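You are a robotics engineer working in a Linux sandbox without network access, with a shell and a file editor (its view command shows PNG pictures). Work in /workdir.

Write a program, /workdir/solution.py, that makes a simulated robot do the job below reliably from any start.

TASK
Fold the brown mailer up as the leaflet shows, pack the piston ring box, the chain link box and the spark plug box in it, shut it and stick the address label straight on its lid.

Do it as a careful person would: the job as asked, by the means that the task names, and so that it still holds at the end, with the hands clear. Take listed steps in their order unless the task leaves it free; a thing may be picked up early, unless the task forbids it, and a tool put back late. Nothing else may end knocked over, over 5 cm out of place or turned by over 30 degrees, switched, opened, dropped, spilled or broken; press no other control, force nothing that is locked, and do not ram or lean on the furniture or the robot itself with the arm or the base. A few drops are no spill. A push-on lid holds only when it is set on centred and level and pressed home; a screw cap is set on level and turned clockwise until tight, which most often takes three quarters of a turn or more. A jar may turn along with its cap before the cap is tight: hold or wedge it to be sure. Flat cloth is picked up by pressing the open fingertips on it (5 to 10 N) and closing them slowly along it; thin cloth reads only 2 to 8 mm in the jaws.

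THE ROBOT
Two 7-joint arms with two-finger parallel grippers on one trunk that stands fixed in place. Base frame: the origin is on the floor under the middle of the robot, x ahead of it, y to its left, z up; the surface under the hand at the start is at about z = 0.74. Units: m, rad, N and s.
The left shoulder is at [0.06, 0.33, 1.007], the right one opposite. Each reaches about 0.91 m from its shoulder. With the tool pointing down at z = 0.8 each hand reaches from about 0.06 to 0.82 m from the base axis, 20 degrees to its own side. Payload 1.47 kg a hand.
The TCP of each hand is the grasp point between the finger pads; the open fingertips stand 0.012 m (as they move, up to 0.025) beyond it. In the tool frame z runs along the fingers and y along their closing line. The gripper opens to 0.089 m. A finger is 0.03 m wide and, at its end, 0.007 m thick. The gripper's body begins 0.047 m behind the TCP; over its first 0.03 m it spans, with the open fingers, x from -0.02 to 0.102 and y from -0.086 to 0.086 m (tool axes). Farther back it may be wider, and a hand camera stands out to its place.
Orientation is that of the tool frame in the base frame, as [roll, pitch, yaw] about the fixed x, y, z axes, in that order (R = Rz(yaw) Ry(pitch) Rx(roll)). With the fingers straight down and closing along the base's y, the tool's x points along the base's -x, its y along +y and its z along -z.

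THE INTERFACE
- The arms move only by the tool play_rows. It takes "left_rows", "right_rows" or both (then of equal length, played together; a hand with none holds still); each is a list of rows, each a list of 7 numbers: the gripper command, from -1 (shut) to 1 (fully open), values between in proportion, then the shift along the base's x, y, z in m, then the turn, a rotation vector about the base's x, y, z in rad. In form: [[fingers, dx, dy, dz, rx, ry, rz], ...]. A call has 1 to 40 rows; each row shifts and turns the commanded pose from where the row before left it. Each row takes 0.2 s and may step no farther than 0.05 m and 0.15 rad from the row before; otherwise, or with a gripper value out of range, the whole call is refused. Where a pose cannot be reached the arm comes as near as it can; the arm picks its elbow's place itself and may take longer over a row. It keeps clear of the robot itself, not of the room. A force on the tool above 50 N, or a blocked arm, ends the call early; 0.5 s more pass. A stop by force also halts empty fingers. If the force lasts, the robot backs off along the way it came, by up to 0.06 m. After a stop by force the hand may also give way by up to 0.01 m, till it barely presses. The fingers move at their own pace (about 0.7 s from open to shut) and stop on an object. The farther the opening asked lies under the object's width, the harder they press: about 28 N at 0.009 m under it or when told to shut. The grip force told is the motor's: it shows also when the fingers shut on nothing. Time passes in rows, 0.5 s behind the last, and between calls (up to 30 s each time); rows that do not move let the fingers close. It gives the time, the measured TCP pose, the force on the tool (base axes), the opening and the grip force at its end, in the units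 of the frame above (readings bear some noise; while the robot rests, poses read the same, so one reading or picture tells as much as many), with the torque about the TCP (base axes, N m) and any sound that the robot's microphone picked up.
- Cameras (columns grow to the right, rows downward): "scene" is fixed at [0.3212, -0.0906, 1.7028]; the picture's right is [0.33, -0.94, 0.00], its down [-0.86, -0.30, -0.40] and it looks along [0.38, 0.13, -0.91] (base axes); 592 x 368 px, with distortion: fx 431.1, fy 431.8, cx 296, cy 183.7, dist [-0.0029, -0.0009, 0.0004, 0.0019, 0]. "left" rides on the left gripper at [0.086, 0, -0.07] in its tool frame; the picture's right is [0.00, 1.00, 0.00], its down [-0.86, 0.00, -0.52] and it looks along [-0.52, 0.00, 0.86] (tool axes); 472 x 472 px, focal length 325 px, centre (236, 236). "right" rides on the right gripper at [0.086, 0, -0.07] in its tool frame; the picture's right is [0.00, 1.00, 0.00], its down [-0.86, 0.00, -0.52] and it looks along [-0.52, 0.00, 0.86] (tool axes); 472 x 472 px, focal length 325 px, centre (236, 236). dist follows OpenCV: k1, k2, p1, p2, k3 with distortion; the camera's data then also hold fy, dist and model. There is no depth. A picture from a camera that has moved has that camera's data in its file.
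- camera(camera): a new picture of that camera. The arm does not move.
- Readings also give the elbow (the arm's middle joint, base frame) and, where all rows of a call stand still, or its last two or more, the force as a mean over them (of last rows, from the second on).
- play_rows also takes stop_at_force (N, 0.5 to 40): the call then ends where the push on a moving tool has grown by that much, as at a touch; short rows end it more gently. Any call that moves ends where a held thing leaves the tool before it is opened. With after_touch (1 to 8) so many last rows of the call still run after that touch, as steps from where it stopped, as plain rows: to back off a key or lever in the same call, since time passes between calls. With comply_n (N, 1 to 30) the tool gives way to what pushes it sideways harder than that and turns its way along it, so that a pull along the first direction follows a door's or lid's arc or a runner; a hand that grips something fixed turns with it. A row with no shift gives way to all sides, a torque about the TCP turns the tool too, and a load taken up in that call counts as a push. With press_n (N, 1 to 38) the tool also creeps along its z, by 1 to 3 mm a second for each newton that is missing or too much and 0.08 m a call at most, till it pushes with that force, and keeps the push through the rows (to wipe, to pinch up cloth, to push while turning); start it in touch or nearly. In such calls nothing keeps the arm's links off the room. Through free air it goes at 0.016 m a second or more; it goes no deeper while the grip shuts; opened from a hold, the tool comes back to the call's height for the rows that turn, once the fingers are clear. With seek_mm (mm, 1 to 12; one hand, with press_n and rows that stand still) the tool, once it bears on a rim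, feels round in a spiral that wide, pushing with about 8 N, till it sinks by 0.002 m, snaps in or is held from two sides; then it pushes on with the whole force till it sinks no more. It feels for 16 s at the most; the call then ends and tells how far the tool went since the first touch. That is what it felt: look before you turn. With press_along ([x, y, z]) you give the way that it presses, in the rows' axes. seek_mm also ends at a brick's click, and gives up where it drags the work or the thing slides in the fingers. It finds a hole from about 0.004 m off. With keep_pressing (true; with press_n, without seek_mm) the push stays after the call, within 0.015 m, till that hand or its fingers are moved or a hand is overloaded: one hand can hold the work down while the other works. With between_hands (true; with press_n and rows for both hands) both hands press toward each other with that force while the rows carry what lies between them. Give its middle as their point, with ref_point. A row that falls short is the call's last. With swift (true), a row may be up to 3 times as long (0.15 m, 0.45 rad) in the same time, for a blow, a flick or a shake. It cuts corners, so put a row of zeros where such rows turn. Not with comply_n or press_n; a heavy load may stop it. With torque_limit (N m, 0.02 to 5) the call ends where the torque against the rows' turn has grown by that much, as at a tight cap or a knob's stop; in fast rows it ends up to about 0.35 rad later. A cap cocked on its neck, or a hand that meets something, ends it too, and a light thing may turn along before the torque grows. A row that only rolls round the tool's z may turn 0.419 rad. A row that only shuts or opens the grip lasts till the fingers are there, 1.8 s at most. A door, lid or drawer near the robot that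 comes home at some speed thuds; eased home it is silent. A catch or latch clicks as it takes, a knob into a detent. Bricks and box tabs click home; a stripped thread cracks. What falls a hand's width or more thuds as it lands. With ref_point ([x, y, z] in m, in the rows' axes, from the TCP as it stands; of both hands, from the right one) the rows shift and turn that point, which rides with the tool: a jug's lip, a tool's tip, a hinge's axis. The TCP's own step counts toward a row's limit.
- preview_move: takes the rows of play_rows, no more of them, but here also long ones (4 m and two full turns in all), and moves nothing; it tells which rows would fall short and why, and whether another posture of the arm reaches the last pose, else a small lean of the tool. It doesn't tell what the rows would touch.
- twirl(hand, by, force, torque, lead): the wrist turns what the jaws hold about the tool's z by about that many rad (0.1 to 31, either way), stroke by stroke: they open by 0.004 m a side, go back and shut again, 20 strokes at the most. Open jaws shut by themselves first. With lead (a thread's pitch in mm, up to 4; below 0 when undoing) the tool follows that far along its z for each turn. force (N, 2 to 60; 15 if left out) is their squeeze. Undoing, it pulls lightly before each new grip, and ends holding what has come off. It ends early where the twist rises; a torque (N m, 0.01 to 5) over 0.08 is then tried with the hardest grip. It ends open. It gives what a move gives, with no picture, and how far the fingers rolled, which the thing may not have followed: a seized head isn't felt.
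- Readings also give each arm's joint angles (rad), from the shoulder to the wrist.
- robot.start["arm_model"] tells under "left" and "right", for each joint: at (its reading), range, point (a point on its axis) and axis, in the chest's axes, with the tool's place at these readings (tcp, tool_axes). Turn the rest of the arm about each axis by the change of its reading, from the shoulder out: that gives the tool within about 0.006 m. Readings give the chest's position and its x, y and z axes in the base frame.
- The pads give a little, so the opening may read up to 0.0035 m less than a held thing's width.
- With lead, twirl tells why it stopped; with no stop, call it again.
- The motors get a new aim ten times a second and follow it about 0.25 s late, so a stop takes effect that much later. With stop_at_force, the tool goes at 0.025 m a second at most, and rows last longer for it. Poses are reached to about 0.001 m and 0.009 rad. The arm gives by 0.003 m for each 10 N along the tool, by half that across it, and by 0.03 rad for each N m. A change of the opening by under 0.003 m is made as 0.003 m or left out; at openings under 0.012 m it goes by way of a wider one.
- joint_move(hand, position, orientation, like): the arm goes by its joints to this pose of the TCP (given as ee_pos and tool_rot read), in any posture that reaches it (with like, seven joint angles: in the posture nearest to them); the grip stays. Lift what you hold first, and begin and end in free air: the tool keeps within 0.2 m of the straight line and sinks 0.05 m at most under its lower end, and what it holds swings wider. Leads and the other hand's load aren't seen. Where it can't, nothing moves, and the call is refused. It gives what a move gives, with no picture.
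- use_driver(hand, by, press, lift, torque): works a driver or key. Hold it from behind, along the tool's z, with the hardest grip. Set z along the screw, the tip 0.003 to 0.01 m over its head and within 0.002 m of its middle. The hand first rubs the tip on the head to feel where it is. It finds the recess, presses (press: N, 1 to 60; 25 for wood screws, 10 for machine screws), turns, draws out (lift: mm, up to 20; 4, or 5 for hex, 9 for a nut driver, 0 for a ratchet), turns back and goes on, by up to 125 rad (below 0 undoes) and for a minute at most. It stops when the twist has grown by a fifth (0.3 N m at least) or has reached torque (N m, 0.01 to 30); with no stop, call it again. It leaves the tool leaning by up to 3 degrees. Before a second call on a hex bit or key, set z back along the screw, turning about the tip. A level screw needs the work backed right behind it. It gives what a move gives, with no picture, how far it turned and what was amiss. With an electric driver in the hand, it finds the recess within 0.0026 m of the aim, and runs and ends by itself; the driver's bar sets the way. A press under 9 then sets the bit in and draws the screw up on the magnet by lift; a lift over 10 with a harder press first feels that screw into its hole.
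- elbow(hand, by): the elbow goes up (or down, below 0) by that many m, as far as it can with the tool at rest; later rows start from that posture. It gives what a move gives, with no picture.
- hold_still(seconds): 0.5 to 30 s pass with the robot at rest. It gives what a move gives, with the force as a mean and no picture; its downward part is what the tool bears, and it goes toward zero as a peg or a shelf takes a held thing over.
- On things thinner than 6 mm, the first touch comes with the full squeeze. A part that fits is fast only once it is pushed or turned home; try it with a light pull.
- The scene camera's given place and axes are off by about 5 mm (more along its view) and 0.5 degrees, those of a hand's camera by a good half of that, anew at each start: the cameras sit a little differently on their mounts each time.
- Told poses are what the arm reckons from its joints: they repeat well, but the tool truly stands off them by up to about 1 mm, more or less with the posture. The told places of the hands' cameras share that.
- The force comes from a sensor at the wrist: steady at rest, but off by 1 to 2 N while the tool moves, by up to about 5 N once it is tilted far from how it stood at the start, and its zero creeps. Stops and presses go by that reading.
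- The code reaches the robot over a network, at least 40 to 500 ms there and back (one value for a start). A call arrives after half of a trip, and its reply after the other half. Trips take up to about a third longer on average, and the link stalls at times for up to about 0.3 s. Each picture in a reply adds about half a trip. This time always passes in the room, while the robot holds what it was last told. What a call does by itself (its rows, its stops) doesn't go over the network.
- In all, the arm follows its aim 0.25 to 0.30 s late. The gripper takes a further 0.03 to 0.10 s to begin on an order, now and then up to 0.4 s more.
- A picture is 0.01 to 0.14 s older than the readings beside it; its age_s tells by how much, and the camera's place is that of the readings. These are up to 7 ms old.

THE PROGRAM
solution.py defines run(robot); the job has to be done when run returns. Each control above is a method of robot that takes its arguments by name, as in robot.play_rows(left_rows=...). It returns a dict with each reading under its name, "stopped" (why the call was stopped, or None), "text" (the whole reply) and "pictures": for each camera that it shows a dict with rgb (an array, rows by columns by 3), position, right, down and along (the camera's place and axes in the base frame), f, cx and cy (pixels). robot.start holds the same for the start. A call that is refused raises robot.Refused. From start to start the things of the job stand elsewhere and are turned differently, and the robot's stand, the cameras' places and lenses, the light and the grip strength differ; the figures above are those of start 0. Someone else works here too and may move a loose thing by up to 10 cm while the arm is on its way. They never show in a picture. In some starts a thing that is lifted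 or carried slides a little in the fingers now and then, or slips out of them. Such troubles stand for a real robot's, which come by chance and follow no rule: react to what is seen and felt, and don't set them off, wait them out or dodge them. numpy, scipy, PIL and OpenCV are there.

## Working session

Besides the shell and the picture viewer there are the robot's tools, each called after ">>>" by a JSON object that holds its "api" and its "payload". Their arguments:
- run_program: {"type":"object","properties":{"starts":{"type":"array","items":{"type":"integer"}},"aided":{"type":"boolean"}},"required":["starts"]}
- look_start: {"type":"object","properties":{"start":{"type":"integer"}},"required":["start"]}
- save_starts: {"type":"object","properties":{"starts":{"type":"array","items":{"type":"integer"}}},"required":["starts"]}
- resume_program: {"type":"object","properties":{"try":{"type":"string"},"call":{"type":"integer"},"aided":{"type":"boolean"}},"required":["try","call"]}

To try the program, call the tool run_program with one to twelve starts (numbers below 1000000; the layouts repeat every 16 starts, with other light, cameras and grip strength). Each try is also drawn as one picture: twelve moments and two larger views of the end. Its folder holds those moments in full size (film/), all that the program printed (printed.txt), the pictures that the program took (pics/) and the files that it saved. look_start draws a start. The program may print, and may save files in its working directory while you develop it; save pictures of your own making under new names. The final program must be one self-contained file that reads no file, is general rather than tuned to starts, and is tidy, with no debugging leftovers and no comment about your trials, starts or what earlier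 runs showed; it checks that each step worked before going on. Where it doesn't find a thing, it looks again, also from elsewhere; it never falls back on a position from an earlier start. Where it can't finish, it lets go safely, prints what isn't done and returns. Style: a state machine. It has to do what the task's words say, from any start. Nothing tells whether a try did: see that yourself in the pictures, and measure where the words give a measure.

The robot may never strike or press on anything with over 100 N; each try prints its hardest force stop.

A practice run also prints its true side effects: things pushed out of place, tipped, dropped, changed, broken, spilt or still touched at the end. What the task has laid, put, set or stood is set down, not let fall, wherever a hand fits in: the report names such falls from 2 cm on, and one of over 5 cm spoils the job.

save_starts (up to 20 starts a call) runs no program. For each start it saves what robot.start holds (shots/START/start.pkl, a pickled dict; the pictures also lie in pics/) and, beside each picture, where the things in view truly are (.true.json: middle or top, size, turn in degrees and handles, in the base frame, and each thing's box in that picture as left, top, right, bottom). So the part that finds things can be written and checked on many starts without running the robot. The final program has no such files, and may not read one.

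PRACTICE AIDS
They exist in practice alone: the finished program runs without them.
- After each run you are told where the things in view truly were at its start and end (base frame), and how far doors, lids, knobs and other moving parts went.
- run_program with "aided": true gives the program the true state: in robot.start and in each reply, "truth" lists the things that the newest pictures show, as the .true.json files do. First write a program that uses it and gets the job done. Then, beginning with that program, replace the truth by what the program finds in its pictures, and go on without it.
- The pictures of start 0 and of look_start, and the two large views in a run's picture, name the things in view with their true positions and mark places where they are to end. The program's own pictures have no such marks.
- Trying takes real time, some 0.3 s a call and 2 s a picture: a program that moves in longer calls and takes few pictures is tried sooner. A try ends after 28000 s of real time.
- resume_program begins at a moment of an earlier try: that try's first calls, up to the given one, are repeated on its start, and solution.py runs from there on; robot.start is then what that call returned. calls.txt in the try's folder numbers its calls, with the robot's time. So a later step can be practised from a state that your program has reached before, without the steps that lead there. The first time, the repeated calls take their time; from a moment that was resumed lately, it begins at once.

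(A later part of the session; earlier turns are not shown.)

>>> {"api": "run_program", "payload": {"starts": [17,16,18,20,23,25], "aided": true}}

```text
start 17: the program ran to its end; ended at 1449 s after 656 calls; force stops 0; side effects: none; picture: runs/101_start17/film.png
truly, at the start (base frame, m): brown mailer middle [0.454, -0.142, 0.741], turned -81.0 degrees; piston ring box middle [0.708, 0.054, 0.748], turned 110.0 degrees; brown mailer inside top [0.458, -0.141, 0.743], turned -81.0 degrees; chain link box middle [0.571, 0.142, 0.748], turned -66.0 degrees; spark plug box middle [0.624, 0.244, 0.75], turned -107.0 degrees; address label middle [0.594, -0.346, 0.815], turned -84.0 degrees; brown mailer left inner wall middle [0.425, 0.048, 0.741], turned to 0.0 degrees (shut 90.0, open 0.0); brown mailer right wall top middle [0.478, -0.297, 0.741], turned to 0.0 degrees (shut 90.0, open 0.0); brown mailer left wall top middle [0.43, 0.014, 0.741], turned to 0.0 degrees (shut 90.0, open 0.0); brown mailer right outer wall middle [0.472, -0.263, 0.741], turned to -0.0 degrees (shut 90.0, open 0.0); brown mailer right inner wall middle [0.483, -0.331, 0.741], turned to 0.0 degrees (shut 90.0, open 0.0); brown mailer right front ear middle [0.387, -0.264, 0.741], turned to -0.0 degrees (shut 90.0, open 0.0); new cylinder barrel middle [0.44, 0.378, 0.778], turned -90.0 degrees; brown mailer left outer wall middle [0.435, -0.021, 0.741], turned to -0.0 degrees (shut 90.0, open 0.0); brown mailer right back ear middle [0.554, -0.239, 0.741], turned to 0.0 degrees (shut 90.0, open 0.0); label feeder middle [0.642, -0.341, 0.777], turned -84.0 degrees
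truly, at the end (base frame, m): brown mailer middle [0.526, -0.065, 0.741], turned -90.0 degrees; address label middle [0.521, -0.084, 0.804], turned -91.0 degrees; brown mailer left wall top middle [0.526, 0.023, 0.805], turned to 78.5 degrees (shut 90.0, open 0.0); brown mailer right wall top middle [0.525, -0.152, 0.805], turned to 81.4 degrees (shut 90.0, open 0.0); brown mailer left lid wing middle [0.527, 0.013, 0.779], turned to 95.7 degrees (shut 90.0, open 0.0); brown mailer left outer wall middle [0.526, 0.026, 0.773], turned to 89.7 degrees (shut 90.0, open 0.0); brown mailer right lid wing middle [0.527, -0.142, 0.779], turned to 95.6 degrees (shut 90.0, open 0.0); brown mailer left inner wall middle [0.526, 0.019, 0.775], turned to 100.7 degrees (shut 90.0, open 0.0); brown mailer right outer wall middle [0.525, -0.156, 0.773], turned to 89.6 degrees (shut 90.0, open 0.0); brown mailer right inner wall middle [0.525, -0.149, 0.775], turned to 97.8 degrees (shut 90.0, open 0.0); brown mailer lid middle [0.526, -0.065, 0.802], turned to 91.5 degrees (shut 90.0, open 0.0); label feeder middle [0.64, -0.341, 0.777], turned -84.0 degrees; brown mailer back wall middle [0.579, -0.065, 0.773], turned to 91.0 degrees (shut 90.0, open 0.0); brown mailer front wall middle [0.471, -0.065, 0.773], turned to 89.4 degrees (shut 90.0, open 0.0); brown mailer tuck flap middle [0.474, -0.065, 0.772], turned to 88.1 degrees (shut 90.0, open 0.0); new cylinder barrel middle [0.44, 0.378, 0.778], turned -90.0 degrees
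truly, parts that move: brown mailer left inner wall turns from 90 (shut) to 0 (open) degrees: 0 at the start, 0 to 154.5 on the way, 100.7 at the end; brown mailer right wall top turns from 90 (shut) to 0 (open) degrees: 0 at the start, -0.3 to 85.7 on the way, 81.4 at the end; brown mailer left wall top turns from 90 (shut) to 0 (open) degrees: 0 at the start, -0.2 to 81 on the way, 78.5 at the end; brown mailer right outer wall turns from 90 (shut) to 0 (open) degrees: -0 at the start, -0 to 90.5 on the way, 89.6 at the end; brown mailer right inner wall turns from 90 (shut) to 0 (open) degrees: 0 at the start, 0 to 154.4 on the way, 97.8 at the end; brown mailer right front ear turns from 90 (shut) to 0 (open) degrees: -0 at the start, -42.4 to 153 on the way, 89.5 at the end; brown mailer left outer wall turns from 90 (shut) to 0 (open) degrees: -0 at the start, -0 to 90.5 on the way, 89.7 at the end; brown mailer right back ear turns from 90 (shut) to 0 (open) degrees: 0 at the start, -57.5 to 150.4 on the way, 89.5 at the end
pack@437:a box has slipped out of the jaws; END; None; 656

start 16: the program ran to its end; ended at 1516 s after 643 calls; force stops 0; side effects: none; picture: runs/101_start16/film.png
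truly, at the start (base frame, m): brown mailer middle [0.573, 0.088, 0.741], turned -115.0 degrees; piston ring box middle [0.814, 0.247, 0.748], turned -128.0 degrees; brown mailer inside top [0.576, 0.086, 0.743], turned -115.0 degrees; chain link box middle [0.562, 0.331, 0.748], turned 168.0 degrees; spark plug box middle [0.79, 0.339, 0.75], turned 3.0 degrees; address label middle [0.711, -0.266, 0.815], turned -100.0 degrees; new cylinder barrel middle [0.54, 0.478, 0.778], turned -90.0 degrees; brown mailer left front ear middle [0.543, 0.224, 0.741], turned to -0.0 degrees (shut 90.0, open 0.0); brown mailer right front ear middle [0.449, 0.022, 0.741], turned to -0.0 degrees (shut 90.0, open 0.0); brown mailer right inner wall middle [0.492, -0.086, 0.741], turned to 0.0 degrees (shut 90.0, open 0.0); brown mailer front wall middle [0.495, 0.124, 0.741], turned to 0.0 degrees (shut 90.0, open 0.0); brown mailer right wall top middle [0.507, -0.055, 0.741], turned to 0.0 degrees (shut 90.0, open 0.0); brown mailer right outer wall middle [0.521, -0.023, 0.741], turned to -0.0 degrees (shut 90.0, open 0.0); brown mailer left wall top middle [0.639, 0.231, 0.741], turned to 0.0 degrees (shut 90.0, open 0.0); brown mailer left outer wall middle [0.624, 0.199, 0.741], turned to -0.0 degrees (shut 90.0, open 0.0); brown mailer left inner wall middle [0.653, 0.262, 0.741], turned to 0.0 degrees (shut 90.0, open 0.0)
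truly, at the end (base frame, m): brown mailer middle [0.521, 0.004, 0.741], turned -91.0 degrees; address label middle [0.517, -0.016, 0.804], turned -91.0 degrees; brown mailer right wall top middle [0.52, -0.084, 0.805], turned to 77.0 degrees (shut 90.0, open 0.0); brown mailer left wall top middle [0.522, 0.091, 0.805], turned to 76.1 degrees (shut 90.0, open 0.0); brown mailer right lid wing middle [0.522, -0.073, 0.779], turned to 96.5 degrees (shut 90.0, open 0.0); brown mailer left lid wing middle [0.524, 0.081, 0.779], turned to 96.0 degrees (shut 90.0, open 0.0); brown mailer right outer wall middle [0.52, -0.087, 0.773], turned to 89.7 degrees (shut 90.0, open 0.0); brown mailer left outer wall middle [0.522, 0.095, 0.773], turned to 89.7 degrees (shut 90.0, open 0.0); brown mailer right inner wall middle [0.52, -0.08, 0.775], turned to 102.2 degrees (shut 90.0, open 0.0); brown mailer left inner wall middle [0.522, 0.088, 0.775], turned to 103.0 degrees (shut 90.0, open 0.0); brown mailer lid middle [0.522, 0.004, 0.802], turned to 91.5 degrees (shut 90.0, open 0.0); brown mailer back wall middle [0.575, 0.003, 0.773], turned to 91.0 degrees (shut 90.0, open 0.0); brown mailer front wall middle [0.467, 0.004, 0.773], turned to 89.4 degrees (shut 90.0, open 0.0); brown mailer tuck flap middle [0.47, 0.004, 0.772], turned to 88.1 degrees (shut 90.0, open 0.0); label feeder middle [0.758, -0.274, 0.777], turned -100.0 degrees; new cylinder barrel middle [0.54, 0.478, 0.778], turned -90.0 degrees
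truly, parts that move: brown mailer left front ear turns from 90 (shut) to 0 (open) degrees: -0 at the start, -27.9 to 152.2 on the way, 89.5 at the end; brown mailer right front ear turns from 90 (shut) to 0 (open) degrees: -0 at the start, -27.9 to 151 on the way, 89.5 at the end; brown mailer right inner wall turns from 90 (shut) to 0 (open) degrees: 0 at the start, 0 to 154.6 on the way, 102.2 at the end; brown mailer front wall turns from 90 (shut) to 0 (open) degrees: 0 at the start, -3.8 to 147.1 on the way, 89.4 at the end; brown mailer right wall top turns from 90 (shut) to 0 (open) degrees: 0 at the start, 0 to 81.5 on the way, 77 at the end; brown mailer right outer wall turns from 90 (shut) to 0 (open) degrees: -0 at the start, -0.1 to 90.5 on the way, 89.7 at the end; brown mailer left wall top turns from 90 (shut) to 0 (open) degrees: 0 at the start, -0.3 to 81.5 on the way, 76.1 at the end; brown mailer left outer wall turns from 90 (shut) to 0 (open) degrees: -0 at the start, -0 to 90.5 on the way, 89.7 at the end
END; None; 643

start 18: the program ran to its end; ended at 680 s after 336 calls; force stops 1, the hardest at 50 N; side effects: parcel is still touched; picture: runs/101_start18/film.png
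truly, at the start (base frame, m): brown mailer middle [0.335, -0.14, 0.741], turned -88.0 degrees; piston ring box middle [0.631, -0.004, 0.748], turned 128.0 degrees; brown mailer inside top [0.339, -0.14, 0.743], turned -88.0 degrees; chain link box middle [0.602, 0.131, 0.748], turned 57.0 degrees; spark plug box middle [0.347, 0.248, 0.75], turned 26.0 degrees; address label middle [0.588, -0.335, 0.815], turned -90.0 degrees; label feeder middle [0.636, -0.335, 0.777], turned -90.0 degrees; brown mailer right lid wing middle [0.507, -0.238, 0.741], turned to 0.0 degrees (shut 90.0, open 0.0); brown mailer tuck flap middle [0.584, -0.133, 0.741], turned to -0.0 degrees (shut 90.0, open 0.0); brown mailer right back ear middle [0.422, -0.249, 0.741], turned to 0.0 degrees (shut 90.0, open 0.0); brown mailer lid middle [0.504, -0.135, 0.741], turned to -0.0 degrees (shut 90.0, open 0.0); brown mailer left inner wall middle [0.329, 0.051, 0.741], turned to 0.0 degrees (shut 90.0, open 0.0); brown mailer left back ear middle [0.416, -0.026, 0.741], turned to 0.0 degrees (shut 90.0, open 0.0); brown mailer back wall middle [0.42, -0.138, 0.741], turned to -0.0 degrees (shut 90.0, open 0.0); brown mailer left lid wing middle [0.501, -0.032, 0.741], turned to 0.0 degrees (shut 90.0, open 0.0); brown mailer left wall top middle [0.33, 0.017, 0.741], turned to 0.0 degrees (shut 90.0, open 0.0)
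truly, at the end (base frame, m): brown mailer middle [0.408, 0.009, 0.741], turned -88.0 degrees; piston ring box middle [0.658, 0.137, 0.748], turned 128.0 degrees; brown mailer inside top [0.412, 0.009, 0.743], turned -88.0 degrees; chain link box middle [0.505, 0.261, 0.748], turned 90.0 degrees; spark plug box middle [0.305, 0.25, 0.75], turned 45.0 degrees; address label middle [0.588, -0.335, 0.815], turned -90.0 degrees; brown mailer front wall middle [0.35, 0.007, 0.772], turned to 83.5 degrees (shut 90.0, open 0.0); brown mailer tuck flap middle [0.658, 0.017, 0.741], turned to -0.0 degrees (shut 90.0, open 0.0); brown mailer left front ear middle [0.339, 0.117, 0.77], turned to -20.0 degrees (shut 90.0, open 0.0); brown mailer back wall middle [0.494, 0.012, 0.741], turned to -0.0 degrees (shut 90.0, open 0.0); brown mailer lid middle [0.577, 0.014, 0.741], turned to 0.0 degrees (shut 90.0, open 0.0); brown mailer left outer wall middle [0.404, 0.131, 0.742], turned to 0.0 degrees (shut 90.0, open 0.0); brown mailer left lid wing middle [0.574, 0.117, 0.742], turned to 0.1 degrees (shut 90.0, open 0.0); brown mailer right back ear middle [0.495, -0.1, 0.742], turned to 0.0 degrees (shut 90.0, open 0.0); brown mailer left back ear middle [0.489, 0.123, 0.742], turned to 0.1 degrees (shut 90.0, open 0.0); brown mailer left wall top middle [0.403, 0.166, 0.742], turned to -0.1 degrees (shut 90.0, open 0.0)
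truly, parts that move: brown mailer right lid wing turns from 90 (shut) to 0 (open) degrees: 0 at the start, 0 to 0.1 on the way, 0 at the end; brown mailer tuck flap turns from 90 (shut) to 0 (open) degrees: -0 at the start, -0 to -0 on the way, -0 at the end; brown mailer right back ear turns from 90 (shut) to 0 (open) degrees: 0 at the start, 0 to 0.1 on the way, 0 at the end; brown mailer lid turns from 90 (shut) to 0 (open) degrees: -0 at the start, -0 to 0.1 on the way, 0 at the end; brown mailer left inner wall turns from 90 (shut) to 0 (open) degrees: 0 at the start, 0 to 0.2 on the way, 0.1 at the end; brown mailer left back ear turns from 90 (shut) to 0 (open) degrees: 0 at the start, 0 to 0.1 on the way, 0.1 at the end; brown mailer back wall turns from 90 (shut) to 0 (open) degrees: -0 at the start, -0 to -0 on the way, -0 at the end; brown mailer left lid wing turns from 90 (shut) to 0 (open) degrees: 0 at the start, 0 to 0.2 on the way, 0.1 at the end
back_wall@176:the fingertip does not meet the edge; back_wall@207:the fingertip does not meet the edge; back_wall@238:the fingertip does not meet the edge; back_wall@270:the fingertip does not meet the edge; back_wall@302:the fingertip does not meet the edge; back_wall@336:the fingertip does not meet the edge; END; recover; 336

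start 20: the program ran to its end; ended at 1460 s after 648 calls; force stops 0; side effects: none; picture: runs/101_start20/film.png
truly, at the start (base frame, m): brown mailer middle [0.493, 0.032, 0.741], turned -105.0 degrees; piston ring box middle [0.447, 0.277, 0.748], turned 59.0 degrees; brown mailer inside top [0.496, 0.031, 0.743], turned -105.0 degrees; chain link box middle [0.565, 0.304, 0.748], turned -15.0 degrees; spark plug box middle [0.659, 0.267, 0.75], turned -49.0 degrees; address label middle [0.555, -0.32, 0.815], turned -98.0 degrees; brown mailer right wall top middle [0.453, -0.12, 0.741], turned to 0.0 degrees (shut 90.0, open 0.0); brown mailer right outer wall middle [0.462, -0.086, 0.741], turned to -0.0 degrees (shut 90.0, open 0.0); brown mailer right inner wall middle [0.444, -0.153, 0.741], turned to 0.0 degrees (shut 90.0, open 0.0); brown mailer right back ear middle [0.546, -0.096, 0.741], turned to 0.0 degrees (shut 90.0, open 0.0); brown mailer right front ear middle [0.383, -0.054, 0.741], turned to -0.0 degrees (shut 90.0, open 0.0); brown mailer right lid wing middle [0.631, -0.11, 0.741], turned to 0.0 degrees (shut 90.0, open 0.0); brown mailer back wall middle [0.575, 0.011, 0.741], turned to -0.0 degrees (shut 90.0, open 0.0); brown mailer front wall middle [0.41, 0.054, 0.741], turned to 0.0 degrees (shut 90.0, open 0.0); label feeder middle [0.603, -0.327, 0.777], turned -98.0 degrees; brown mailer lid middle [0.657, -0.01, 0.741], turned to -0.0 degrees (shut 90.0, open 0.0)
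truly, at the end (base frame, m): brown mailer middle [0.526, 0.03, 0.741], turned -91.0 degrees; address label middle [0.524, 0.01, 0.804], turned -92.0 degrees; brown mailer right wall top middle [0.525, -0.057, 0.805], turned to 76.9 degrees (shut 90.0, open 0.0); brown mailer left wall top middle [0.526, 0.118, 0.805], turned to 78.5 degrees (shut 90.0, open 0.0); brown mailer right lid wing middle [0.526, -0.047, 0.779], turned to 96.2 degrees (shut 90.0, open 0.0); brown mailer right outer wall middle [0.525, -0.061, 0.773], turned to 89.7 degrees (shut 90.0, open 0.0); brown mailer left lid wing middle [0.528, 0.108, 0.779], turned to 94.0 degrees (shut 90.0, open 0.0); brown mailer right inner wall middle [0.525, -0.054, 0.775], turned to 102.3 degrees (shut 90.0, open 0.0); brown mailer left outer wall middle [0.526, 0.121, 0.773], turned to 89.7 degrees (shut 90.0, open 0.0); brown mailer left inner wall middle [0.526, 0.114, 0.775], turned to 100.7 degrees (shut 90.0, open 0.0); brown mailer lid middle [0.526, 0.03, 0.802], turned to 91.5 degrees (shut 90.0, open 0.0); brown mailer back wall middle [0.579, 0.03, 0.773], turned to 91.0 degrees (shut 90.0, open 0.0); brown mailer front wall middle [0.471, 0.031, 0.773], turned to 89.4 degrees (shut 90.0, open 0.0); brown mailer tuck flap middle [0.474, 0.031, 0.772], turned to 88.1 degrees (shut 90.0, open 0.0); label feeder middle [0.6, -0.326, 0.777], turned -99.0 degrees; new cylinder head middle [0.567, 0.478, 0.766], turned -90.0 degrees
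truly, parts that move: brown mailer right wall top turns from 90 (shut) to 0 (open) degrees: 0 at the start, 0 to 80.9 on the way, 76.9 at the end; brown mailer right outer wall turns from 90 (shut) to 0 (open) degrees: -0 at the start, -0.1 to 90.5 on the way, 89.7 at the end; brown mailer right inner wall turns from 90 (shut) to 0 (open) degrees: 0 at the start, 0 to 154.5 on the way, 102.3 at the end; brown mailer right back ear turns from 90 (shut) to 0 (open) degrees: 0 at the start, -48.2 to 150.9 on the way, 89.5 at the end; brown mailer right front ear turns from 90 (shut) to 0 (open) degrees: -0 at the start, -27.9 to 151.8 on the way, 89.5 at the end; brown mailer right lid wing turns from 90 (shut) to 0 (open) degrees: 0 at the start, -0.8 to 162 on the way, 96.2 at the end; brown mailer back wall turns from 90 (shut) to 0 (open) degrees: -0 at the start, -0 to 152.2 on the way, 91 at the end; brown mailer front wall turns from 90 (shut) to 0 (open) degrees: 0 at the start, 0 to 147 on the way, 89.4 at the end
END; None; 648

start 23: the program ran to its end; ended at 1308 s after 620 calls; force stops 0; side effects: none; picture: runs/101_start23/film.png
truly, at the start (base frame, m): brown mailer middle [0.565, 0.049, 0.741], turned -79.0 degrees; piston ring box middle [0.747, 0.392, 0.748], turned 114.0 degrees; brown mailer inside top [0.569, 0.05, 0.743], turned -79.0 degrees; chain link box middle [0.714, 0.302, 0.748], turned -113.0 degrees; spark plug box middle [0.537, 0.346, 0.75], turned -12.0 degrees; address label middle [0.692, -0.225, 0.815], turned -80.0 degrees; brown mailer right front ear middle [0.505, -0.077, 0.741], turned to -0.0 degrees (shut 90.0, open 0.0); brown mailer front wall middle [0.482, 0.032, 0.741], turned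 to 0.0 degrees (shut 90.0, open 0.0); brown mailer right outer wall middle [0.589, -0.071, 0.741], turned to -0.0 degrees (shut 90.0, open 0.0); brown mailer right wall top middle [0.596, -0.105, 0.741], turned to 0.0 degrees (shut 90.0, open 0.0); brown mailer right inner wall middle [0.603, -0.139, 0.741], turned to 0.0 degrees (shut 90.0, open 0.0); new cylinder barrel middle [0.49, 0.578, 0.778], turned -90.0 degrees; brown mailer left front ear middle [0.461, 0.141, 0.741], turned to -0.0 degrees (shut 90.0, open 0.0); brown mailer right back ear middle [0.67, -0.043, 0.741], turned to 0.0 degrees (shut 90.0, open 0.0); brown mailer left inner wall middle [0.527, 0.237, 0.741], turned to 0.0 degrees (shut 90.0, open 0.0); brown mailer back wall middle [0.649, 0.066, 0.741], turned to -0.0 degrees (shut 90.0, open 0.0)
truly, at the end (base frame, m): brown mailer middle [0.525, -0.005, 0.741], turned -90.0 degrees; address label middle [0.521, -0.025, 0.804], turned -91.0 degrees; brown mailer right wall top middle [0.525, -0.092, 0.805], turned to 78.2 degrees (shut 90.0, open 0.0); brown mailer left wall top middle [0.525, 0.083, 0.805], turned to 81.9 degrees (shut 90.0, open 0.0); brown mailer right lid wing middle [0.526, -0.082, 0.779], turned to 94.2 degrees (shut 90.0, open 0.0); brown mailer left lid wing middle [0.526, 0.073, 0.779], turned to 95.3 degrees (shut 90.0, open 0.0); brown mailer right outer wall middle [0.525, -0.096, 0.773], turned to 89.7 degrees (shut 90.0, open 0.0); brown mailer left outer wall middle [0.525, 0.086, 0.773], turned to 89.6 degrees (shut 90.0, open 0.0); brown mailer right inner wall middle [0.525, -0.089, 0.775], turned to 101.0 degrees (shut 90.0, open 0.0); brown mailer left inner wall middle [0.525, 0.079, 0.774], turned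 to 97.3 degrees (shut 90.0, open 0.0); brown mailer lid middle [0.526, -0.005, 0.802], turned to 91.5 degrees (shut 90.0, open 0.0); brown mailer back wall middle [0.579, -0.005, 0.773], turned to 91.0 degrees (shut 90.0, open 0.0); brown mailer front wall middle [0.471, -0.005, 0.773], turned to 89.4 degrees (shut 90.0, open 0.0); brown mailer tuck flap middle [0.474, -0.005, 0.772], turned to 88.1 degrees (shut 90.0, open 0.0); label feeder middle [0.74, -0.217, 0.777], turned -80.0 degrees
truly, parts that move: brown mailer right front ear turns from 90 (shut) to 0 (open) degrees: -0 at the start, -34.3 to 150.7 on the way, 89.5 at the end; brown mailer front wall turns from 90 (shut) to 0 (open) degrees: 0 at the start, -2.7 to 148.5 on the way, 89.4 at the end; brown mailer right outer wall turns from 90 (shut) to 0 (open) degrees: -0 at the start, -0.1 to 90.5 on the way, 89.7 at the end; brown mailer right wall top turns from 90 (shut) to 0 (open) degrees: 0 at the start, -1 to 84.9 on the way, 78.2 at the end; brown mailer right inner wall turns from 90 (shut) to 0 (open) degrees: 0 at the start, 0 to 154.6 on the way, 101 at the end; brown mailer left front ear turns from 90 (shut) to 0 (open) degrees: -0 at the start, -34.3 to 152.5 on the way, 89.5 at the end; brown mailer right back ear turns from 90 (shut) to 0 (open) degrees: 0 at the start, -51.2 to 151.7 on the way, 89.5 at the end; brown mailer left inner wall turns from 90 (shut) to 0 (open) degrees: 0 at the start, -0.1 to 154.6 on the way, 97.3 at the end
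END; None; 620

start 25: the program ran to its end; ended at 1274 s after 618 calls; force stops 0; side effects: none; picture: runs/101_start25/film.png
truly, at the start (base frame, m): brown mailer middle [0.48, 0.109, 0.741], turned -78.0 degrees; piston ring box middle [0.492, 0.396, 0.748], turned 124.0 degrees; brown mailer inside top [0.484, 0.11, 0.743], turned -78.0 degrees; chain link box middle [0.598, 0.329, 0.748], turned -26.0 degrees; spark plug box middle [0.368, 0.269, 0.75], turned 104.0 degrees; address label middle [0.66, -0.213, 0.815], turned -121.0 degrees; brown mailer right front ear middle [0.42, -0.017, 0.741], turned to -0.0 degrees (shut 90.0, open 0.0); brown mailer right wall top middle [0.512, -0.045, 0.741], turned to 0.0 degrees (shut 90.0, open 0.0); brown mailer right outer wall middle [0.505, -0.011, 0.741], turned to -0.0 degrees (shut 90.0, open 0.0); brown mailer right inner wall middle [0.519, -0.078, 0.741], turned to 0.0 degrees (shut 90.0, open 0.0); brown mailer right back ear middle [0.585, 0.018, 0.741], turned to 0.0 degrees (shut 90.0, open 0.0); brown mailer front wall middle [0.396, 0.092, 0.741], turned to 0.0 degrees (shut 90.0, open 0.0); brown mailer back wall middle [0.563, 0.127, 0.741], turned to -0.0 degrees (shut 90.0, open 0.0); brown mailer right lid wing middle [0.667, 0.044, 0.741], turned to 0.0 degrees (shut 90.0, open 0.0); brown mailer left front ear middle [0.374, 0.201, 0.741], turned to -0.0 degrees (shut 90.0, open 0.0); brown mailer left inner wall middle [0.44, 0.297, 0.741], turned to 0.0 degrees (shut 90.0, open 0.0)
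truly, at the end (base frame, m): brown mailer middle [0.525, 0.0, 0.741], turned -90.0 degrees; address label middle [0.522, -0.02, 0.804], turned -91.0 degrees; brown mailer right wall top middle [0.526, -0.088, 0.805], turned to 78.7 degrees (shut 90.0, open 0.0); brown mailer left wall top middle [0.525, 0.087, 0.805], turned to 81.2 degrees (shut 90.0, open 0.0); brown mailer right lid wing middle [0.527, -0.078, 0.779], turned to 94.4 degrees (shut 90.0, open 0.0); brown mailer left lid wing middle [0.526, 0.077, 0.779], turned to 95.6 degrees (shut 90.0, open 0.0); brown mailer left outer wall middle [0.525, 0.091, 0.773], turned to 89.6 degrees (shut 90.0, open 0.0); brown mailer right outer wall middle [0.526, -0.091, 0.773], turned to 89.7 degrees (shut 90.0, open 0.0); brown mailer right inner wall middle [0.526, -0.084, 0.775], turned to 100.5 degrees (shut 90.0, open 0.0); brown mailer left inner wall middle [0.525, 0.083, 0.775], turned to 98.1 degrees (shut 90.0, open 0.0); brown mailer lid middle [0.526, 0.0, 0.802], turned to 91.5 degrees (shut 90.0, open 0.0); label feeder middle [0.7, -0.238, 0.777], turned -121.0 degrees; brown mailer back wall middle [0.579, 0.0, 0.773], turned to 91.0 degrees (shut 90.0, open 0.0); brown mailer front wall middle [0.471, -0.001, 0.773], turned to 89.3 degrees (shut 90.0, open 0.0); brown mailer tuck flap middle [0.474, -0.001, 0.772], turned to 88.1 degrees (shut 90.0, open 0.0); mailer leaflet middle [0.906, 0.083, 0.873], turned -86.0 degrees
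truly, parts that move: brown mailer right front ear turns from 90 (shut) to 0 (open) degrees: -0 at the start, -29.9 to 152.3 on the way, 89.5 at the end; brown mailer right wall top turns from 90 (shut) to 0 (open) degrees: 0 at the start, -0.1 to 83.9 on the way, 78.7 at the end; brown mailer right outer wall turns from 90 (shut) to 0 (open) degrees: -0 at the start, -0.1 to 90.5 on the way, 89.7 at the end; brown mailer right inner wall turns from 90 (shut) to 0 (open) degrees: 0 at the start, 0 to 154.6 on the way, 100.5 at the end; brown mailer right back ear turns from 90 (shut) to 0 (open) degrees: 0 at the start, -55.3 to 150.4 on the way, 89.5 at the end; brown mailer front wall turns from 90 (shut) to 0 (open) degrees: 0 at the start, -0.1 to 147.5 on the way, 89.3 at the end; brown mailer back wall turns from 90 (shut) to 0 (open) degrees: -0 at the start, -0 to 154.2 on the way, 91 at the end; brown mailer right lid wing turns from 90 (shut) to 0 (open) degrees: 0 at the start, -0.7 to 159.5 on the way, 94.4 at the end
END; None; 618
```

```bash
cd /workdir; cat t.sh; W=170 ./t.sh 101_start18 130 212 | cut -c1-190; grep -n "goal" runs/101_start18/trace.txt | head
```

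```text
#!/bin/bash
# t.sh RUN FROM TO : trace lines between two call numbers
d=$(ls -d /workdir/runs/$1 /workdir/runs/$1* 2>/dev/null | head -1)
awk -v a=${2:-0} -v b=${3:-9999} '$1+0>0{n=$1+0} n>=a&&n<=b' $d/trace.txt | sed -E 's/ t[0-9]+ / /; s/-0\b([^.])/0\1/g; s/\|g0\.[0-9]\]/]/g; s/ +$//; s/[a-z_]+:[0-9]+\/([a-z_]+):[0-9]+/\1/; s/stopped in //; s/ L\[-17[456] (9|1[012]) 2(49|50|51)\|[^]]*\]//; s/ R\[17[456] (9|1[012]) 2(49|50|51)\|[^]]*\]//' | cut -c1-${W:-170}
130 front_wal:1230 L[19 34 9|1 6 29] R[40 -32 28|5 -10 16] M 1 0 1 0 FR=145 Lfr=-21 Rfr=-21
131 wait L[19 34 9|1 6 30] R[40 -30 25|2 -5 9] M 1 0 1 0 FR=150 Lfr=-41 Rfr=-41
132 front_wal:1233 L[19 34 9|1 6 30] R[121 -75 120|0 0 0] M 1 0 1 0 FR=89 Lfr=-20 Rfr=-20
133 ease_off L[19 34 10|-1 0 2] R[121 -75 120|0 0 0] M 1 0 1 0
134 ease_off L[19 34 120|0 0 0] R[121 -75 120|0 0 0] M 1 0 1 0
135 home M 1 0 1 0
136 home M 1 0 1 0
137 look L[-175 -71 249|0 0 0] R[176 -70 250|0 0 0] M 1 0 1 0
140 look L[-175 90 249|0 0 0] R[176 91 250|0 0 0] M 1 0 1 0
143 look M 1 0 1 0
  LOOK () err 0.3 0.4 -0.4 FR=90/89 Lfr=-21/-20 Rfr=-20/-20 cpu1.8
STATE back_wall 143 1
144 hold_down R[70 -9 178|0 1 0] M 0 0 0 0
145 hold_down R[1 -20 130|0 0 0] M 0 0 0 0
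  LOOK (-1,) err 0.3 -0.2 -0.6 FR=90/89 Lfr=-20/-20 Rfr=-21/-20 cpu0.5
147 press R[1 -20 28|0 0 0] M 0 0 1 0
148 press R[1 -19 12|0 0 0] M 0 0 1 0
149 press R[1 -21 8|0 1 13] M 0 0 1 0
150 press R[1 -21 7|3 -2 22] M 0 0 1 0
151 press R[1 -22 7|0 0 22] M 0 0 1 0
  LOOK (-1,) err 0.3 -0.4 -0.6 FR=88/88 Lfr=-21/-20 Rfr=-21/-20 cpu0.4
153 back_wall:1266 L[-103 232 69|0 0 0] R[1 -21 7|-1 0 22] M 0 0 1 0
154 pry L[-101 232 16|0 0 3] R[1 -21 7|-1 0 21] M 0 0 1 0
155 pry L[-100 234 15|-3 -7 18] R[1 -21 7|0 0 22] M 0 0 1 0
156 pry L[-100 234 15|-5 -10 27] R[1 -21 7|0 0 22] M 0 0 1 0 FR=88
157 pry L[-97 222 0|0 2 3] R[1 -21 7|-1 0 22] M 0 0 1 0
158 pry L[-97 222 0|-3 -2 6] R[1 -21 7|0 0 22] M 0 0 1 0
159 pry L[-94 212 52|0 0 0] R[1 -21 7|0 0 22] M 0 0 1 0
160 back_wall:1268 L[-154 222 62|-1 0 0] R[1 -21 7|1 -1 24] M 0 0 1 0
161 home R[1 -21 7|0 -1 23] M 0 0 1 0
162 swing_to R[1 -21 7|0 -1 23] M 0 0 1 0  joint_move J 1.1 0.3 -0.2 2.4 -0.6 0.3 -1.8
163 look L[-175 -71 250|0 0 0] R[1 -21 7|-2 0 22] M 0 0 1 0
165 look L[-176 90 250|0 0 0] R[1 -21 7|-1 0 22] M 0 0 1 0
167 look R[1 -21 7|-2 0 22] M 0 0 1 0
  LOOK (-1,) err -1.5 0.2 -1.1 FR=95/88 Lfr=-17/-20 Rfr=-21/-20 BA=0/0 LI=12/0 cpu1.0
168 back_wall:1273 L[-34 305 77|0 0 0] R[3 -22 7|-1 -1 22] M 1 0 1 0
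169 pry L[-35 299 50|0 0 0] R[3 -22 7|0 -1 23] M 1 0 1 0
170 pry L[-34 298 9|0 -1 0] R[3 -22 7|0 -1 23] M 1 0 1 0
171 pry L[-34 287 3|0 0 0] R[3 -22 7|0 0 22] M 1 0 1 0
172 pry L[-34 285 3|0 0 -1] R[3 -22 7|1 -1 23] M 1 0 1 0
173 pry L[-34 284 2|0 0 0] R[3 -22 7|0 0 22] M 1 0 1 0
174 pry L[-35 283 3|0 0 0] R[3 -22 7|-1 0 22] M 1 0 1 0
175 pry L[-35 281 3|0 0 0] R[3 -22 7|0 0 22] M 1 0 1 0
176 pry L[-34 279 3|0 0 0] R[3 -22 7|0 -1 23] M 1 0 1 0
TROUBLE the fingertip does not meet the edge
STATE recover 176 1
177 back_off L[-40 280 43|0 0 0] R[3 -22 7|0 0 22] M 1 0 1 0
  PULL -1 -41 279 230 -10 0 90 by 18
178 back_off L[-48 264 230|0 0 0] R[3 -22 7|0 0 22] M 1 0 1 0
179 back_off L[-47 264 231|0 0 0] R[5 -34 46|0 0 0] M 4 -1 1 0 FR=84
180 back_off L[-47 264 231|0 0 0] R[5 -34 230|0 0 0] M 4 -1 1 0
181 home M 4 -1 1 0
182 home M 4 -1 1 0
183 look L[-174 -70 250|0 0 0] R[176 -70 250|0 0 0] M 4 -1 1 0
186 look L[-174 90 250|0 0 0] R[175 91 250|0 0 0] M 4 -1 1 0
189 look M 4 -1 1 0
  LOOK () err -1.5 0.2 0.2 FR=85/84 Lfr=-18/-20 Rfr=-21/-20 BA=1/0 LI=-9/0 TU=23/0 Lba=-3/0 Rba=-14/0 cpu3.0
STATE back_wall 189 1
190 hold_down L[-177 16 250|0 0 0] R[70 -9 177|0 0 0] M 2 0 0 0
191 hold_down L[-177 16 250|0 0 0] R[1 -20 129|0 0 0] M 2 0 0 0
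  LOOK (-1,) err -1.6 0.5 -0.2 FR=87/84 Lfr=-18/-20 Rfr=-24/-20 BA=0/0 LI=11/0 TU=1/0 Lba=-9/0 Rba=-6/0 cpu0.8
193 press L[-177 14 250|0 0 0] R[1 -19 27|0 0 0] M 2 -1 0 0
194 press L[-177 14 250|0 0 0] R[1 -19 12|0 0 0] M 2 -1 0 0
195 press L[-177 14 250|0 0 0] R[2 -21 7|1 2 13] M 2 -1 0 0
196 press L[-177 13 250|0 0 0] R[2 -21 7|3 -2 22] M 2 -1 0 0
197 press L[-177 13 250|0 0 0] R[2 -21 7|1 1 22] M 2 -1 0 0
  LOOK (-1,) err -1.6 0.7 -0.4 FR=86/84 Lfr=-18/-20 Rfr=-24/-20 BA=0/0 LI=12/0 TU=1/0 Lba=-9/0 Rba=-6/0 cpu0.7
199 back_wall:1273 L[-36 305 76|0 0 0] R[3 -21 7|1 0 22] M 2 -1 0 0
200 pry L[-35 298 48|0 0 0] R[3 -21 7|1 0 22] M 2 -1 0 0
201 pry L[-35 298 8|0 0 0] R[3 -21 7|1 0 22] M 2 -1 0 0
202 pry L[-35 287 2|0 0 0] R[3 -21 7|1 0 22] M 2 -1 0 0
203 pry L[-34 285 2|0 0 0] R[3 -21 7|1 0 22] M 2 -1 0 0
204 pry L[-34 284 2|0 0 0] R[3 -21 7|1 0 22] M 2 -1 0 0
205 pry L[-34 281 1|0 0 0] R[3 -21 7|1 1 22] M 2 -1 0 0
206 pry L[-34 279 2|0 0 0] R[2 -21 7|1 0 22] M 2 -1 0 0
207 pry L[-34 278 2|0 0 -1] R[2 -21 7|1 0 22] M 2 -1 0 0
TROUBLE the fingertip does not meet the edge
STATE recover 207 1
208 back_off L[-39 277 42|0 0 0] R[2 -21 7|1 1 22] M 2 -1 0 0
  PULL -1 -40 278 230 -9 0 90 by 16
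209 back_off L[-45 263 231|0 0 0] R[2 -21 7|1 1 22] M 2 -1 0 0
210 back_off L[-45 263 231|0 0 0] R[4 -33 45|0 0 0] M 4 -3 0 0
211 back_off L[-45 263 231|0 0 0] R[4 -34 230|0 0 0] M 4 -3 0 0
212 home M 4 -3 0 0
21:goal [-25. 420.   0.] edge 245.0 -0.3 -0.2 6 632 -50 -129 605 -30 -246 347 -60
33:goal [-25. 420.   0.] edge 245.0 -0.3 -0.2 -270 585 0 -129 605 -30 -246 347 -60
56:goal [-25. 420.   0.] edge 245.0 -0.3 -0.2 -270 585 0 -260 505 0 -246 347 -60
70:goal [-25. 420.   0.] edge 245.0 -0.3 -0.2 -270 585 0 -260 505 0 -250 305 -45
72:goal [-25. 420.   0.] edge 245.0 -0.3 -0.2 -270 585 0 -260 505 0 -250 305 -45
```

View /workdir/runs/101_start18/film.png

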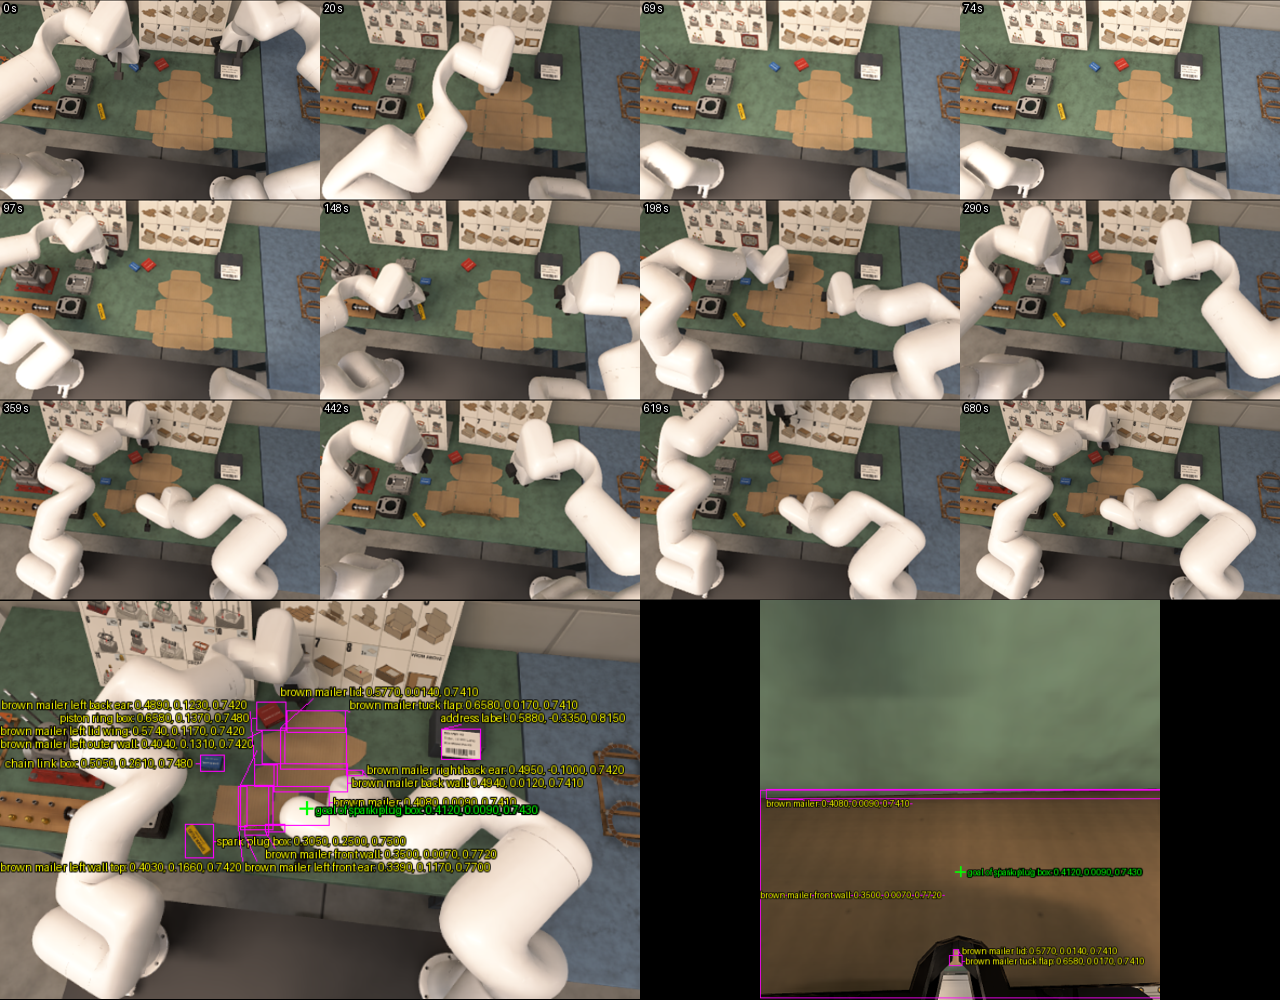

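```bash
cd /workdir; W=170 ./t.sh 101_start18 18 75 | cut -c1-170; grep -n TROUBLE runs/101_start18/trace.txt
```

```text
18 survey:1045 L[-600 290 340|0 0 0] R[138 392 270|0 0 0] M 140 335 2 0
20 survey:1045 L[-600 290 340|0 0 0] R[138 312 270|0 0 0] M 140 335 2 0
22 step_asid L[-600 290 340|0 0 0] R[600 290 340|0 0 0] M 140 335 2 0
24 step_asid L[-600 290 340|0 0 0] R[600 290 340|0 0 0] M 140 335 2 0
26 step_asid L[-600 290 340|0 0 0] R[600 290 340|0 0 0] M 140 335 2 0
28 step_asid L[-600 290 340|0 0 0] R[600 290 340|0 0 0] M 140 335 2 0
30 step_asid L[-600 290 340|0 0 0] R[600 290 340|0 0 0] M 140 335 2 0
goal [-25. 420.   0.] edge 245.0 -0.3 -0.2 6 632 -50 -129 605 -30 -246 347 -60
STATE clear_table 31 1
  PULL -1 6 632 250 0 0 -50 by 17
32 pick L[6 632 94|0 0 0|g76.0] R[600 290 340|0 0 0] M 140 335 2 0
  SEE piston ring box 3.9 629.8 -142.4 err -0.1 -1.2 -0.4
34 pick L[3 630 39|0 0 0|g76.0] R[600 290 340|0 0 0] M 140 335 2 0
35 pick L[4 630 0|0 0 0|g76.0] R[600 290 340|0 0 0] M 140 335 2 0
36 grip L[3 630 0|0 0 0|g55.2/19] R[600 291 340|0 0 0] M 140 335 2 0
37 pick L[4 629 39|0 0 0|g55.2/19] R[600 290 340|0 0 0] M 140 335 2 0
38 park L[-111 610 45|0 0 0|g46.8] R[600 290 340|0 0 0] M 140 335 2 0 row 7 (left hand): the held thing left the tool;
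39 park L[-271 585 44|0 0 0|g46.8] R[599 291 340|0 0 0] M 140 335 2 0
TROUBLE a box has slipped out of the jaws
goal [-25. 420.   0.] edge 245.0 -0.3 -0.2 -270 585 0 -129 605 -30 -246 347 -60
STATE recover 39 1
40 back_off L[-271 584 85|0 0 0|g46.8] R[600 291 340|0 0 0] M 140 335 2 0
41 back_off L[-270 584 230|0 0 0|g46.8] R[600 291 340|0 0 0] M 140 335 2 0
42 swing_to L[-271 585 230|0 0 0|g46.8] R[599 291 340|0 0 0] M 140 335 2 0  joint_move J -0.3 -0.5 -0.4 2.0 -0.2 1.5 0.9
43 swing_to L[-271 585 230|0 0 0|g46.8] R[599 291 340|0 0 0] M 140 335 2 0  joint_move J -0.8 -0.4 -0.0 2.0 -0.0 1.5 0.7
44 home M 0 -1 1 0
45 swing_to M 0 -1 1 0  joint_move J -0.6 -0.8 0.5 2.5 0.3 1.4 1.3
46 swing_to M 0 -1 1 0  joint_move J 0.0 -0.7 0.0 2.5 0.0 1.3 1.6
  LOOK () err 0.3 0.7 -0.4 cpu0.7
STATE clear_table 48 1
49 pick L[-129 604 95|0 0 0|g52.1] R[315 350 250|0 0 0] M 140 335 2 0
  SEE chain link box -130.9 600.5 -33.6 err 0.1 -1.5 -0.6
51 pick L[-130 600 40|0 0 0|g52.1] R[315 350 250|0 0 0] M 140 335 2 0
52 pick L[-130 600 4|0 0 0|g52.1] R[315 350 250|0 0 0] M 140 335 2 0
53 grip L[-130 600 4|0 0 0|g31.9/20] R[315 350 250|0 0 0] M 140 335 2 0
54 pick L[-131 600 41|0 0 0|g31.9/21] R[315 350 250|0 0 0] M 140 335 2 0
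55 park L[-260 505 45|0 0 0|g31.9/21] R[315 350 250|0 0 0] M 140 335 2 0
56 set_down L[-259 505 8|0 0 0|g31.9/21] R[315 350 250|0 0 0] M 140 335 2 0
57 set_down L[-260 505 4|0 0 0|g31.9/21] R[315 350 250|0 0 0] M 140 335 2 0 row 4 (left hand): the force on the tool changed
58 grip L[-260 505 4|0 0 0|g37.2] R[315 350 250|0 0 0] M 140 335 2 0
59 set_down L[-260 504 32|0 0 0|g37.2] R[315 350 250|0 0 0] M 140 335 2 0
60 park L[-260 505 95|0 0 0|g37.2] R[315 350 250|0 0 0] M 140 335 2 0
goal [-25. 420.   0.] edge 245.0 -0.3 -0.2 -270 585 0 -260 505 0 -246 347 -60
STATE clear_table 60 1
61 pick L[-246 346 94|0 0 0|g40.0] R[315 350 250|0 0 0] M 140 335 2 0
  SEE spark plug box -247.9 346.3 -64.4 err 0.1 -0.7 -0.4
63 pick L[-249 346 40|0 0 0|g40.0] R[315 350 250|0 0 0] M 140 335 2 0
64 pick L[-248 346 4|0 0 0|g40.0] R[315 350 250|0 0 0] M 140 335 2 0
65 grip L[-248 346 4|0 0 0|g20.1/20] R[315 350 250|0 0 0] M 140 335 2 0
66 pick L[-247 347 40|0 0 0|g20.1/21] R[315 350 250|0 0 0] M 140 335 2 0
67 park L[-250 304 45|0 0 -1|g20.1/20] R[315 350 250|0 0 0] M 140 335 2 0
68 set_down L[-250 306 8|0 0 0|g20.1/21] R[315 350 250|0 0 0] M 140 335 2 0
69 set_down L[-250 305 4|0 0 1|g20.1/20] R[315 350 250|0 0 0] M 140 335 2 0 row 4 (left hand): the force on the tool changed
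70 grip L[-250 305 4|0 0 0|g25.1] R[315 350 250|0 0 0] M 140 335 2 0
71 set_down L[-250 304 32|0 0 0|g25.1] R[315 350 250|0 0 0] M 140 335 2 0
72 park L[-249 305 95|0 0 0|g25.1] R[315 350 250|0 0 0] M 140 335 2 0
goal [-25. 420.   0.] edge 245.0 -0.3 -0.2 -270 585 0 -260 505 0 -250 305 -45
STATE clear_table 72 1
goal [-25. 420.   0.] edge 245.0 -0.3 -0.2 -270 585 0 -260 505 0 -250 305 -45
STATE square_up 72 1
73 home M 0 -1 0 0
  LOOK () err 0.3 0.7 -0.4 cpu0.7
32:TROUBLE a box has slipped out of the jaws
171:TROUBLE the fingertip does not meet the edge
203:TROUBLE the fingertip does not meet the edge
235:TROUBLE the fingertip does not meet the edge
268:TROUBLE the fingertip does not meet the edge
301:TROUBLE the fingertip does not meet the edge
336:TROUBLE the fingertip does not meet the edge
```

```bash
cd /workdir; grep -n "TROUBLE" runs/101_start17/trace.txt; W=170 ./t.sh 101_start17 424 470 | cut -c1-170
```

```text
422:TROUBLE a box has slipped out of the jaws
427 pick L[-243 629 95|-1 0 0|g89.0] R[231 435 250|-1 0 -1|g14.1] M 56 428 -1 0
  SEE spark plug box -242.4 623.2 -17.4 err 1.6 -0.8 -0.4
429 pick L[-242 623 40|-1 0 0|g89.0] R[231 435 250|-1 0 -1|g14.1] M 56 428 -1 0
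430 pick L[-242 624 -5|0 0 0|g89.0] R[231 435 250|-1 0 -1|g14.1] M 56 428 -1 0
431 grip L[-242 624 -4|0 0 1|g78.1/22] R[231 435 250|-1 0 -1|g14.1] M 56 428 -1 0
432 pick L[-242 624 40|-1 0 0|g78.1/23] R[231 435 250|-1 0 -1|g14.1] M 56 428 -1 0
433 pack:1460 L[-301 193 95|0 0 -1|g78.1/22] R[174 8 250|-1 0 -1|g14.1] M -1 0 -1 0
434 pack:1462 L[-282 110 88|-1 0 0|g68.8] R[174 8 250|0 0 -1|g14.1] M -1 0 -1 0 row 10 (left hand): the held thing left the tool; heard: thud
435 pack:1462 L[-250 -25 74|0 1 0|g68.8] R[174 8 250|-1 0 -1|g14.1] M -1 0 -1 0
436 home L[-250 -25 74|0 0 0|g68.8] M -1 0 -1 0
  LOOK (1,) err 0.8 0.9 -0.1 LI=-33/-36 TU=1/0 cpu0.5
TROUBLE a box has slipped out of the jaws
STATE recover 437 -1
438 back_off L[-250 -29 114|-1 0 0|g68.8] M -1 -1 0 0
439 back_off L[-250 -28 231|-1 1 0|g68.8] M -1 -1 0 0
440 home M -1 -1 0 0
441 swing_to M -1 -1 0 0  joint_move J 0.6 -0.3 -0.3 2.2 -0.1 1.2 1.9
442 look L[-175 -70 250|0 1 0|g68.8] R[175 -70 250|-1 0 -1|g14.1] M -1 -1 0 0
445 look L[-175 91 250|0 0 0|g68.8] R[175 90 250|-1 0 -1|g14.1] M -1 -1 0 0
448 look M -1 -1 0 0
  LOOK () err 0.9 -0.9 -0.3 LI=-34/-36 TU=3/0 cpu1.9
  TICK spark plug box red:1.1 0.9 blue:0.9 0.7 yellow:0.0 0.0
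STATE pack 452 -1
453 pick L[-242 623 95|0 0 0|g89.0] R[232 436 250|-1 -1 -1|g14.1] M 56 428 -1 0
  SEE spark plug box -227.1 561.0 -65.0 err 0.9 -1.0 -1.0
455 pick L[-227 561 124|0 0 0|g89.0] R[232 436 250|-1 0 -1|g14.1] M 56 428 -1 0
  SEE spark plug box -227.1 560.2 -64.9 err 0.9 -1.8 -0.9
457 pick L[-227 561 40|0 1 0|g89.0] R[232 436 250|0 0 -1|g14.1] M 56 428 -1 0
458 pick L[-227 561 -5|0 0 0|g89.0] R[232 436 250|-1 -1 -1|g14.1] M 56 428 -1 0
459 grip L[-227 561 -4|0 1 1|g78.1/23] R[232 436 250|-1 -1 0|g14.1] M 56 428 -1 0
460 pick L[-227 561 40|0 0 0|g78.1/22] R[232 436 250|0 -1 -1|g14.1] M 56 428 -1 0
461 pack:1460 L[-287 127 95|0 0 0|g78.1/22] R[175 13 250|-1 -1 -1|g14.1] M -1 1 0 0
462 pack:1462 L[-250 -26 74|0 0 0|g78.1/23] R[175 13 250|-1 0 -1|g14.1] M -1 1 0 0
463 home L[-250 -25 74|0 1 0|g78.1/23] M -1 1 0 0
  LOOK (1,) err 0.8 0.1 -0.5 LI=-33/-36 TU=1/0 cpu0.4
465 pack:1467 L[-27 -25 74|0 0 0|g78.1/23] M -1 0 0 0
466 pack:1468 L[0 -25 31|-1 1 -1|g78.1/22] M -1 0 0 0
467 set_down L[0 -25 2|0 0 0|g78.1/22] M -1 0 0 0
468 set_down L[0 -25 -1|0 1 0|g78.1/23] M -1 0 0 0 row 4 (left hand): the force on the tool changed
469 grip L[0 -25 -1|0 1 0|g83.2] M -1 0 0 0
470 set_down L[0 -25 26|0 0 0|g82.9] M -1 0 0 0
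```

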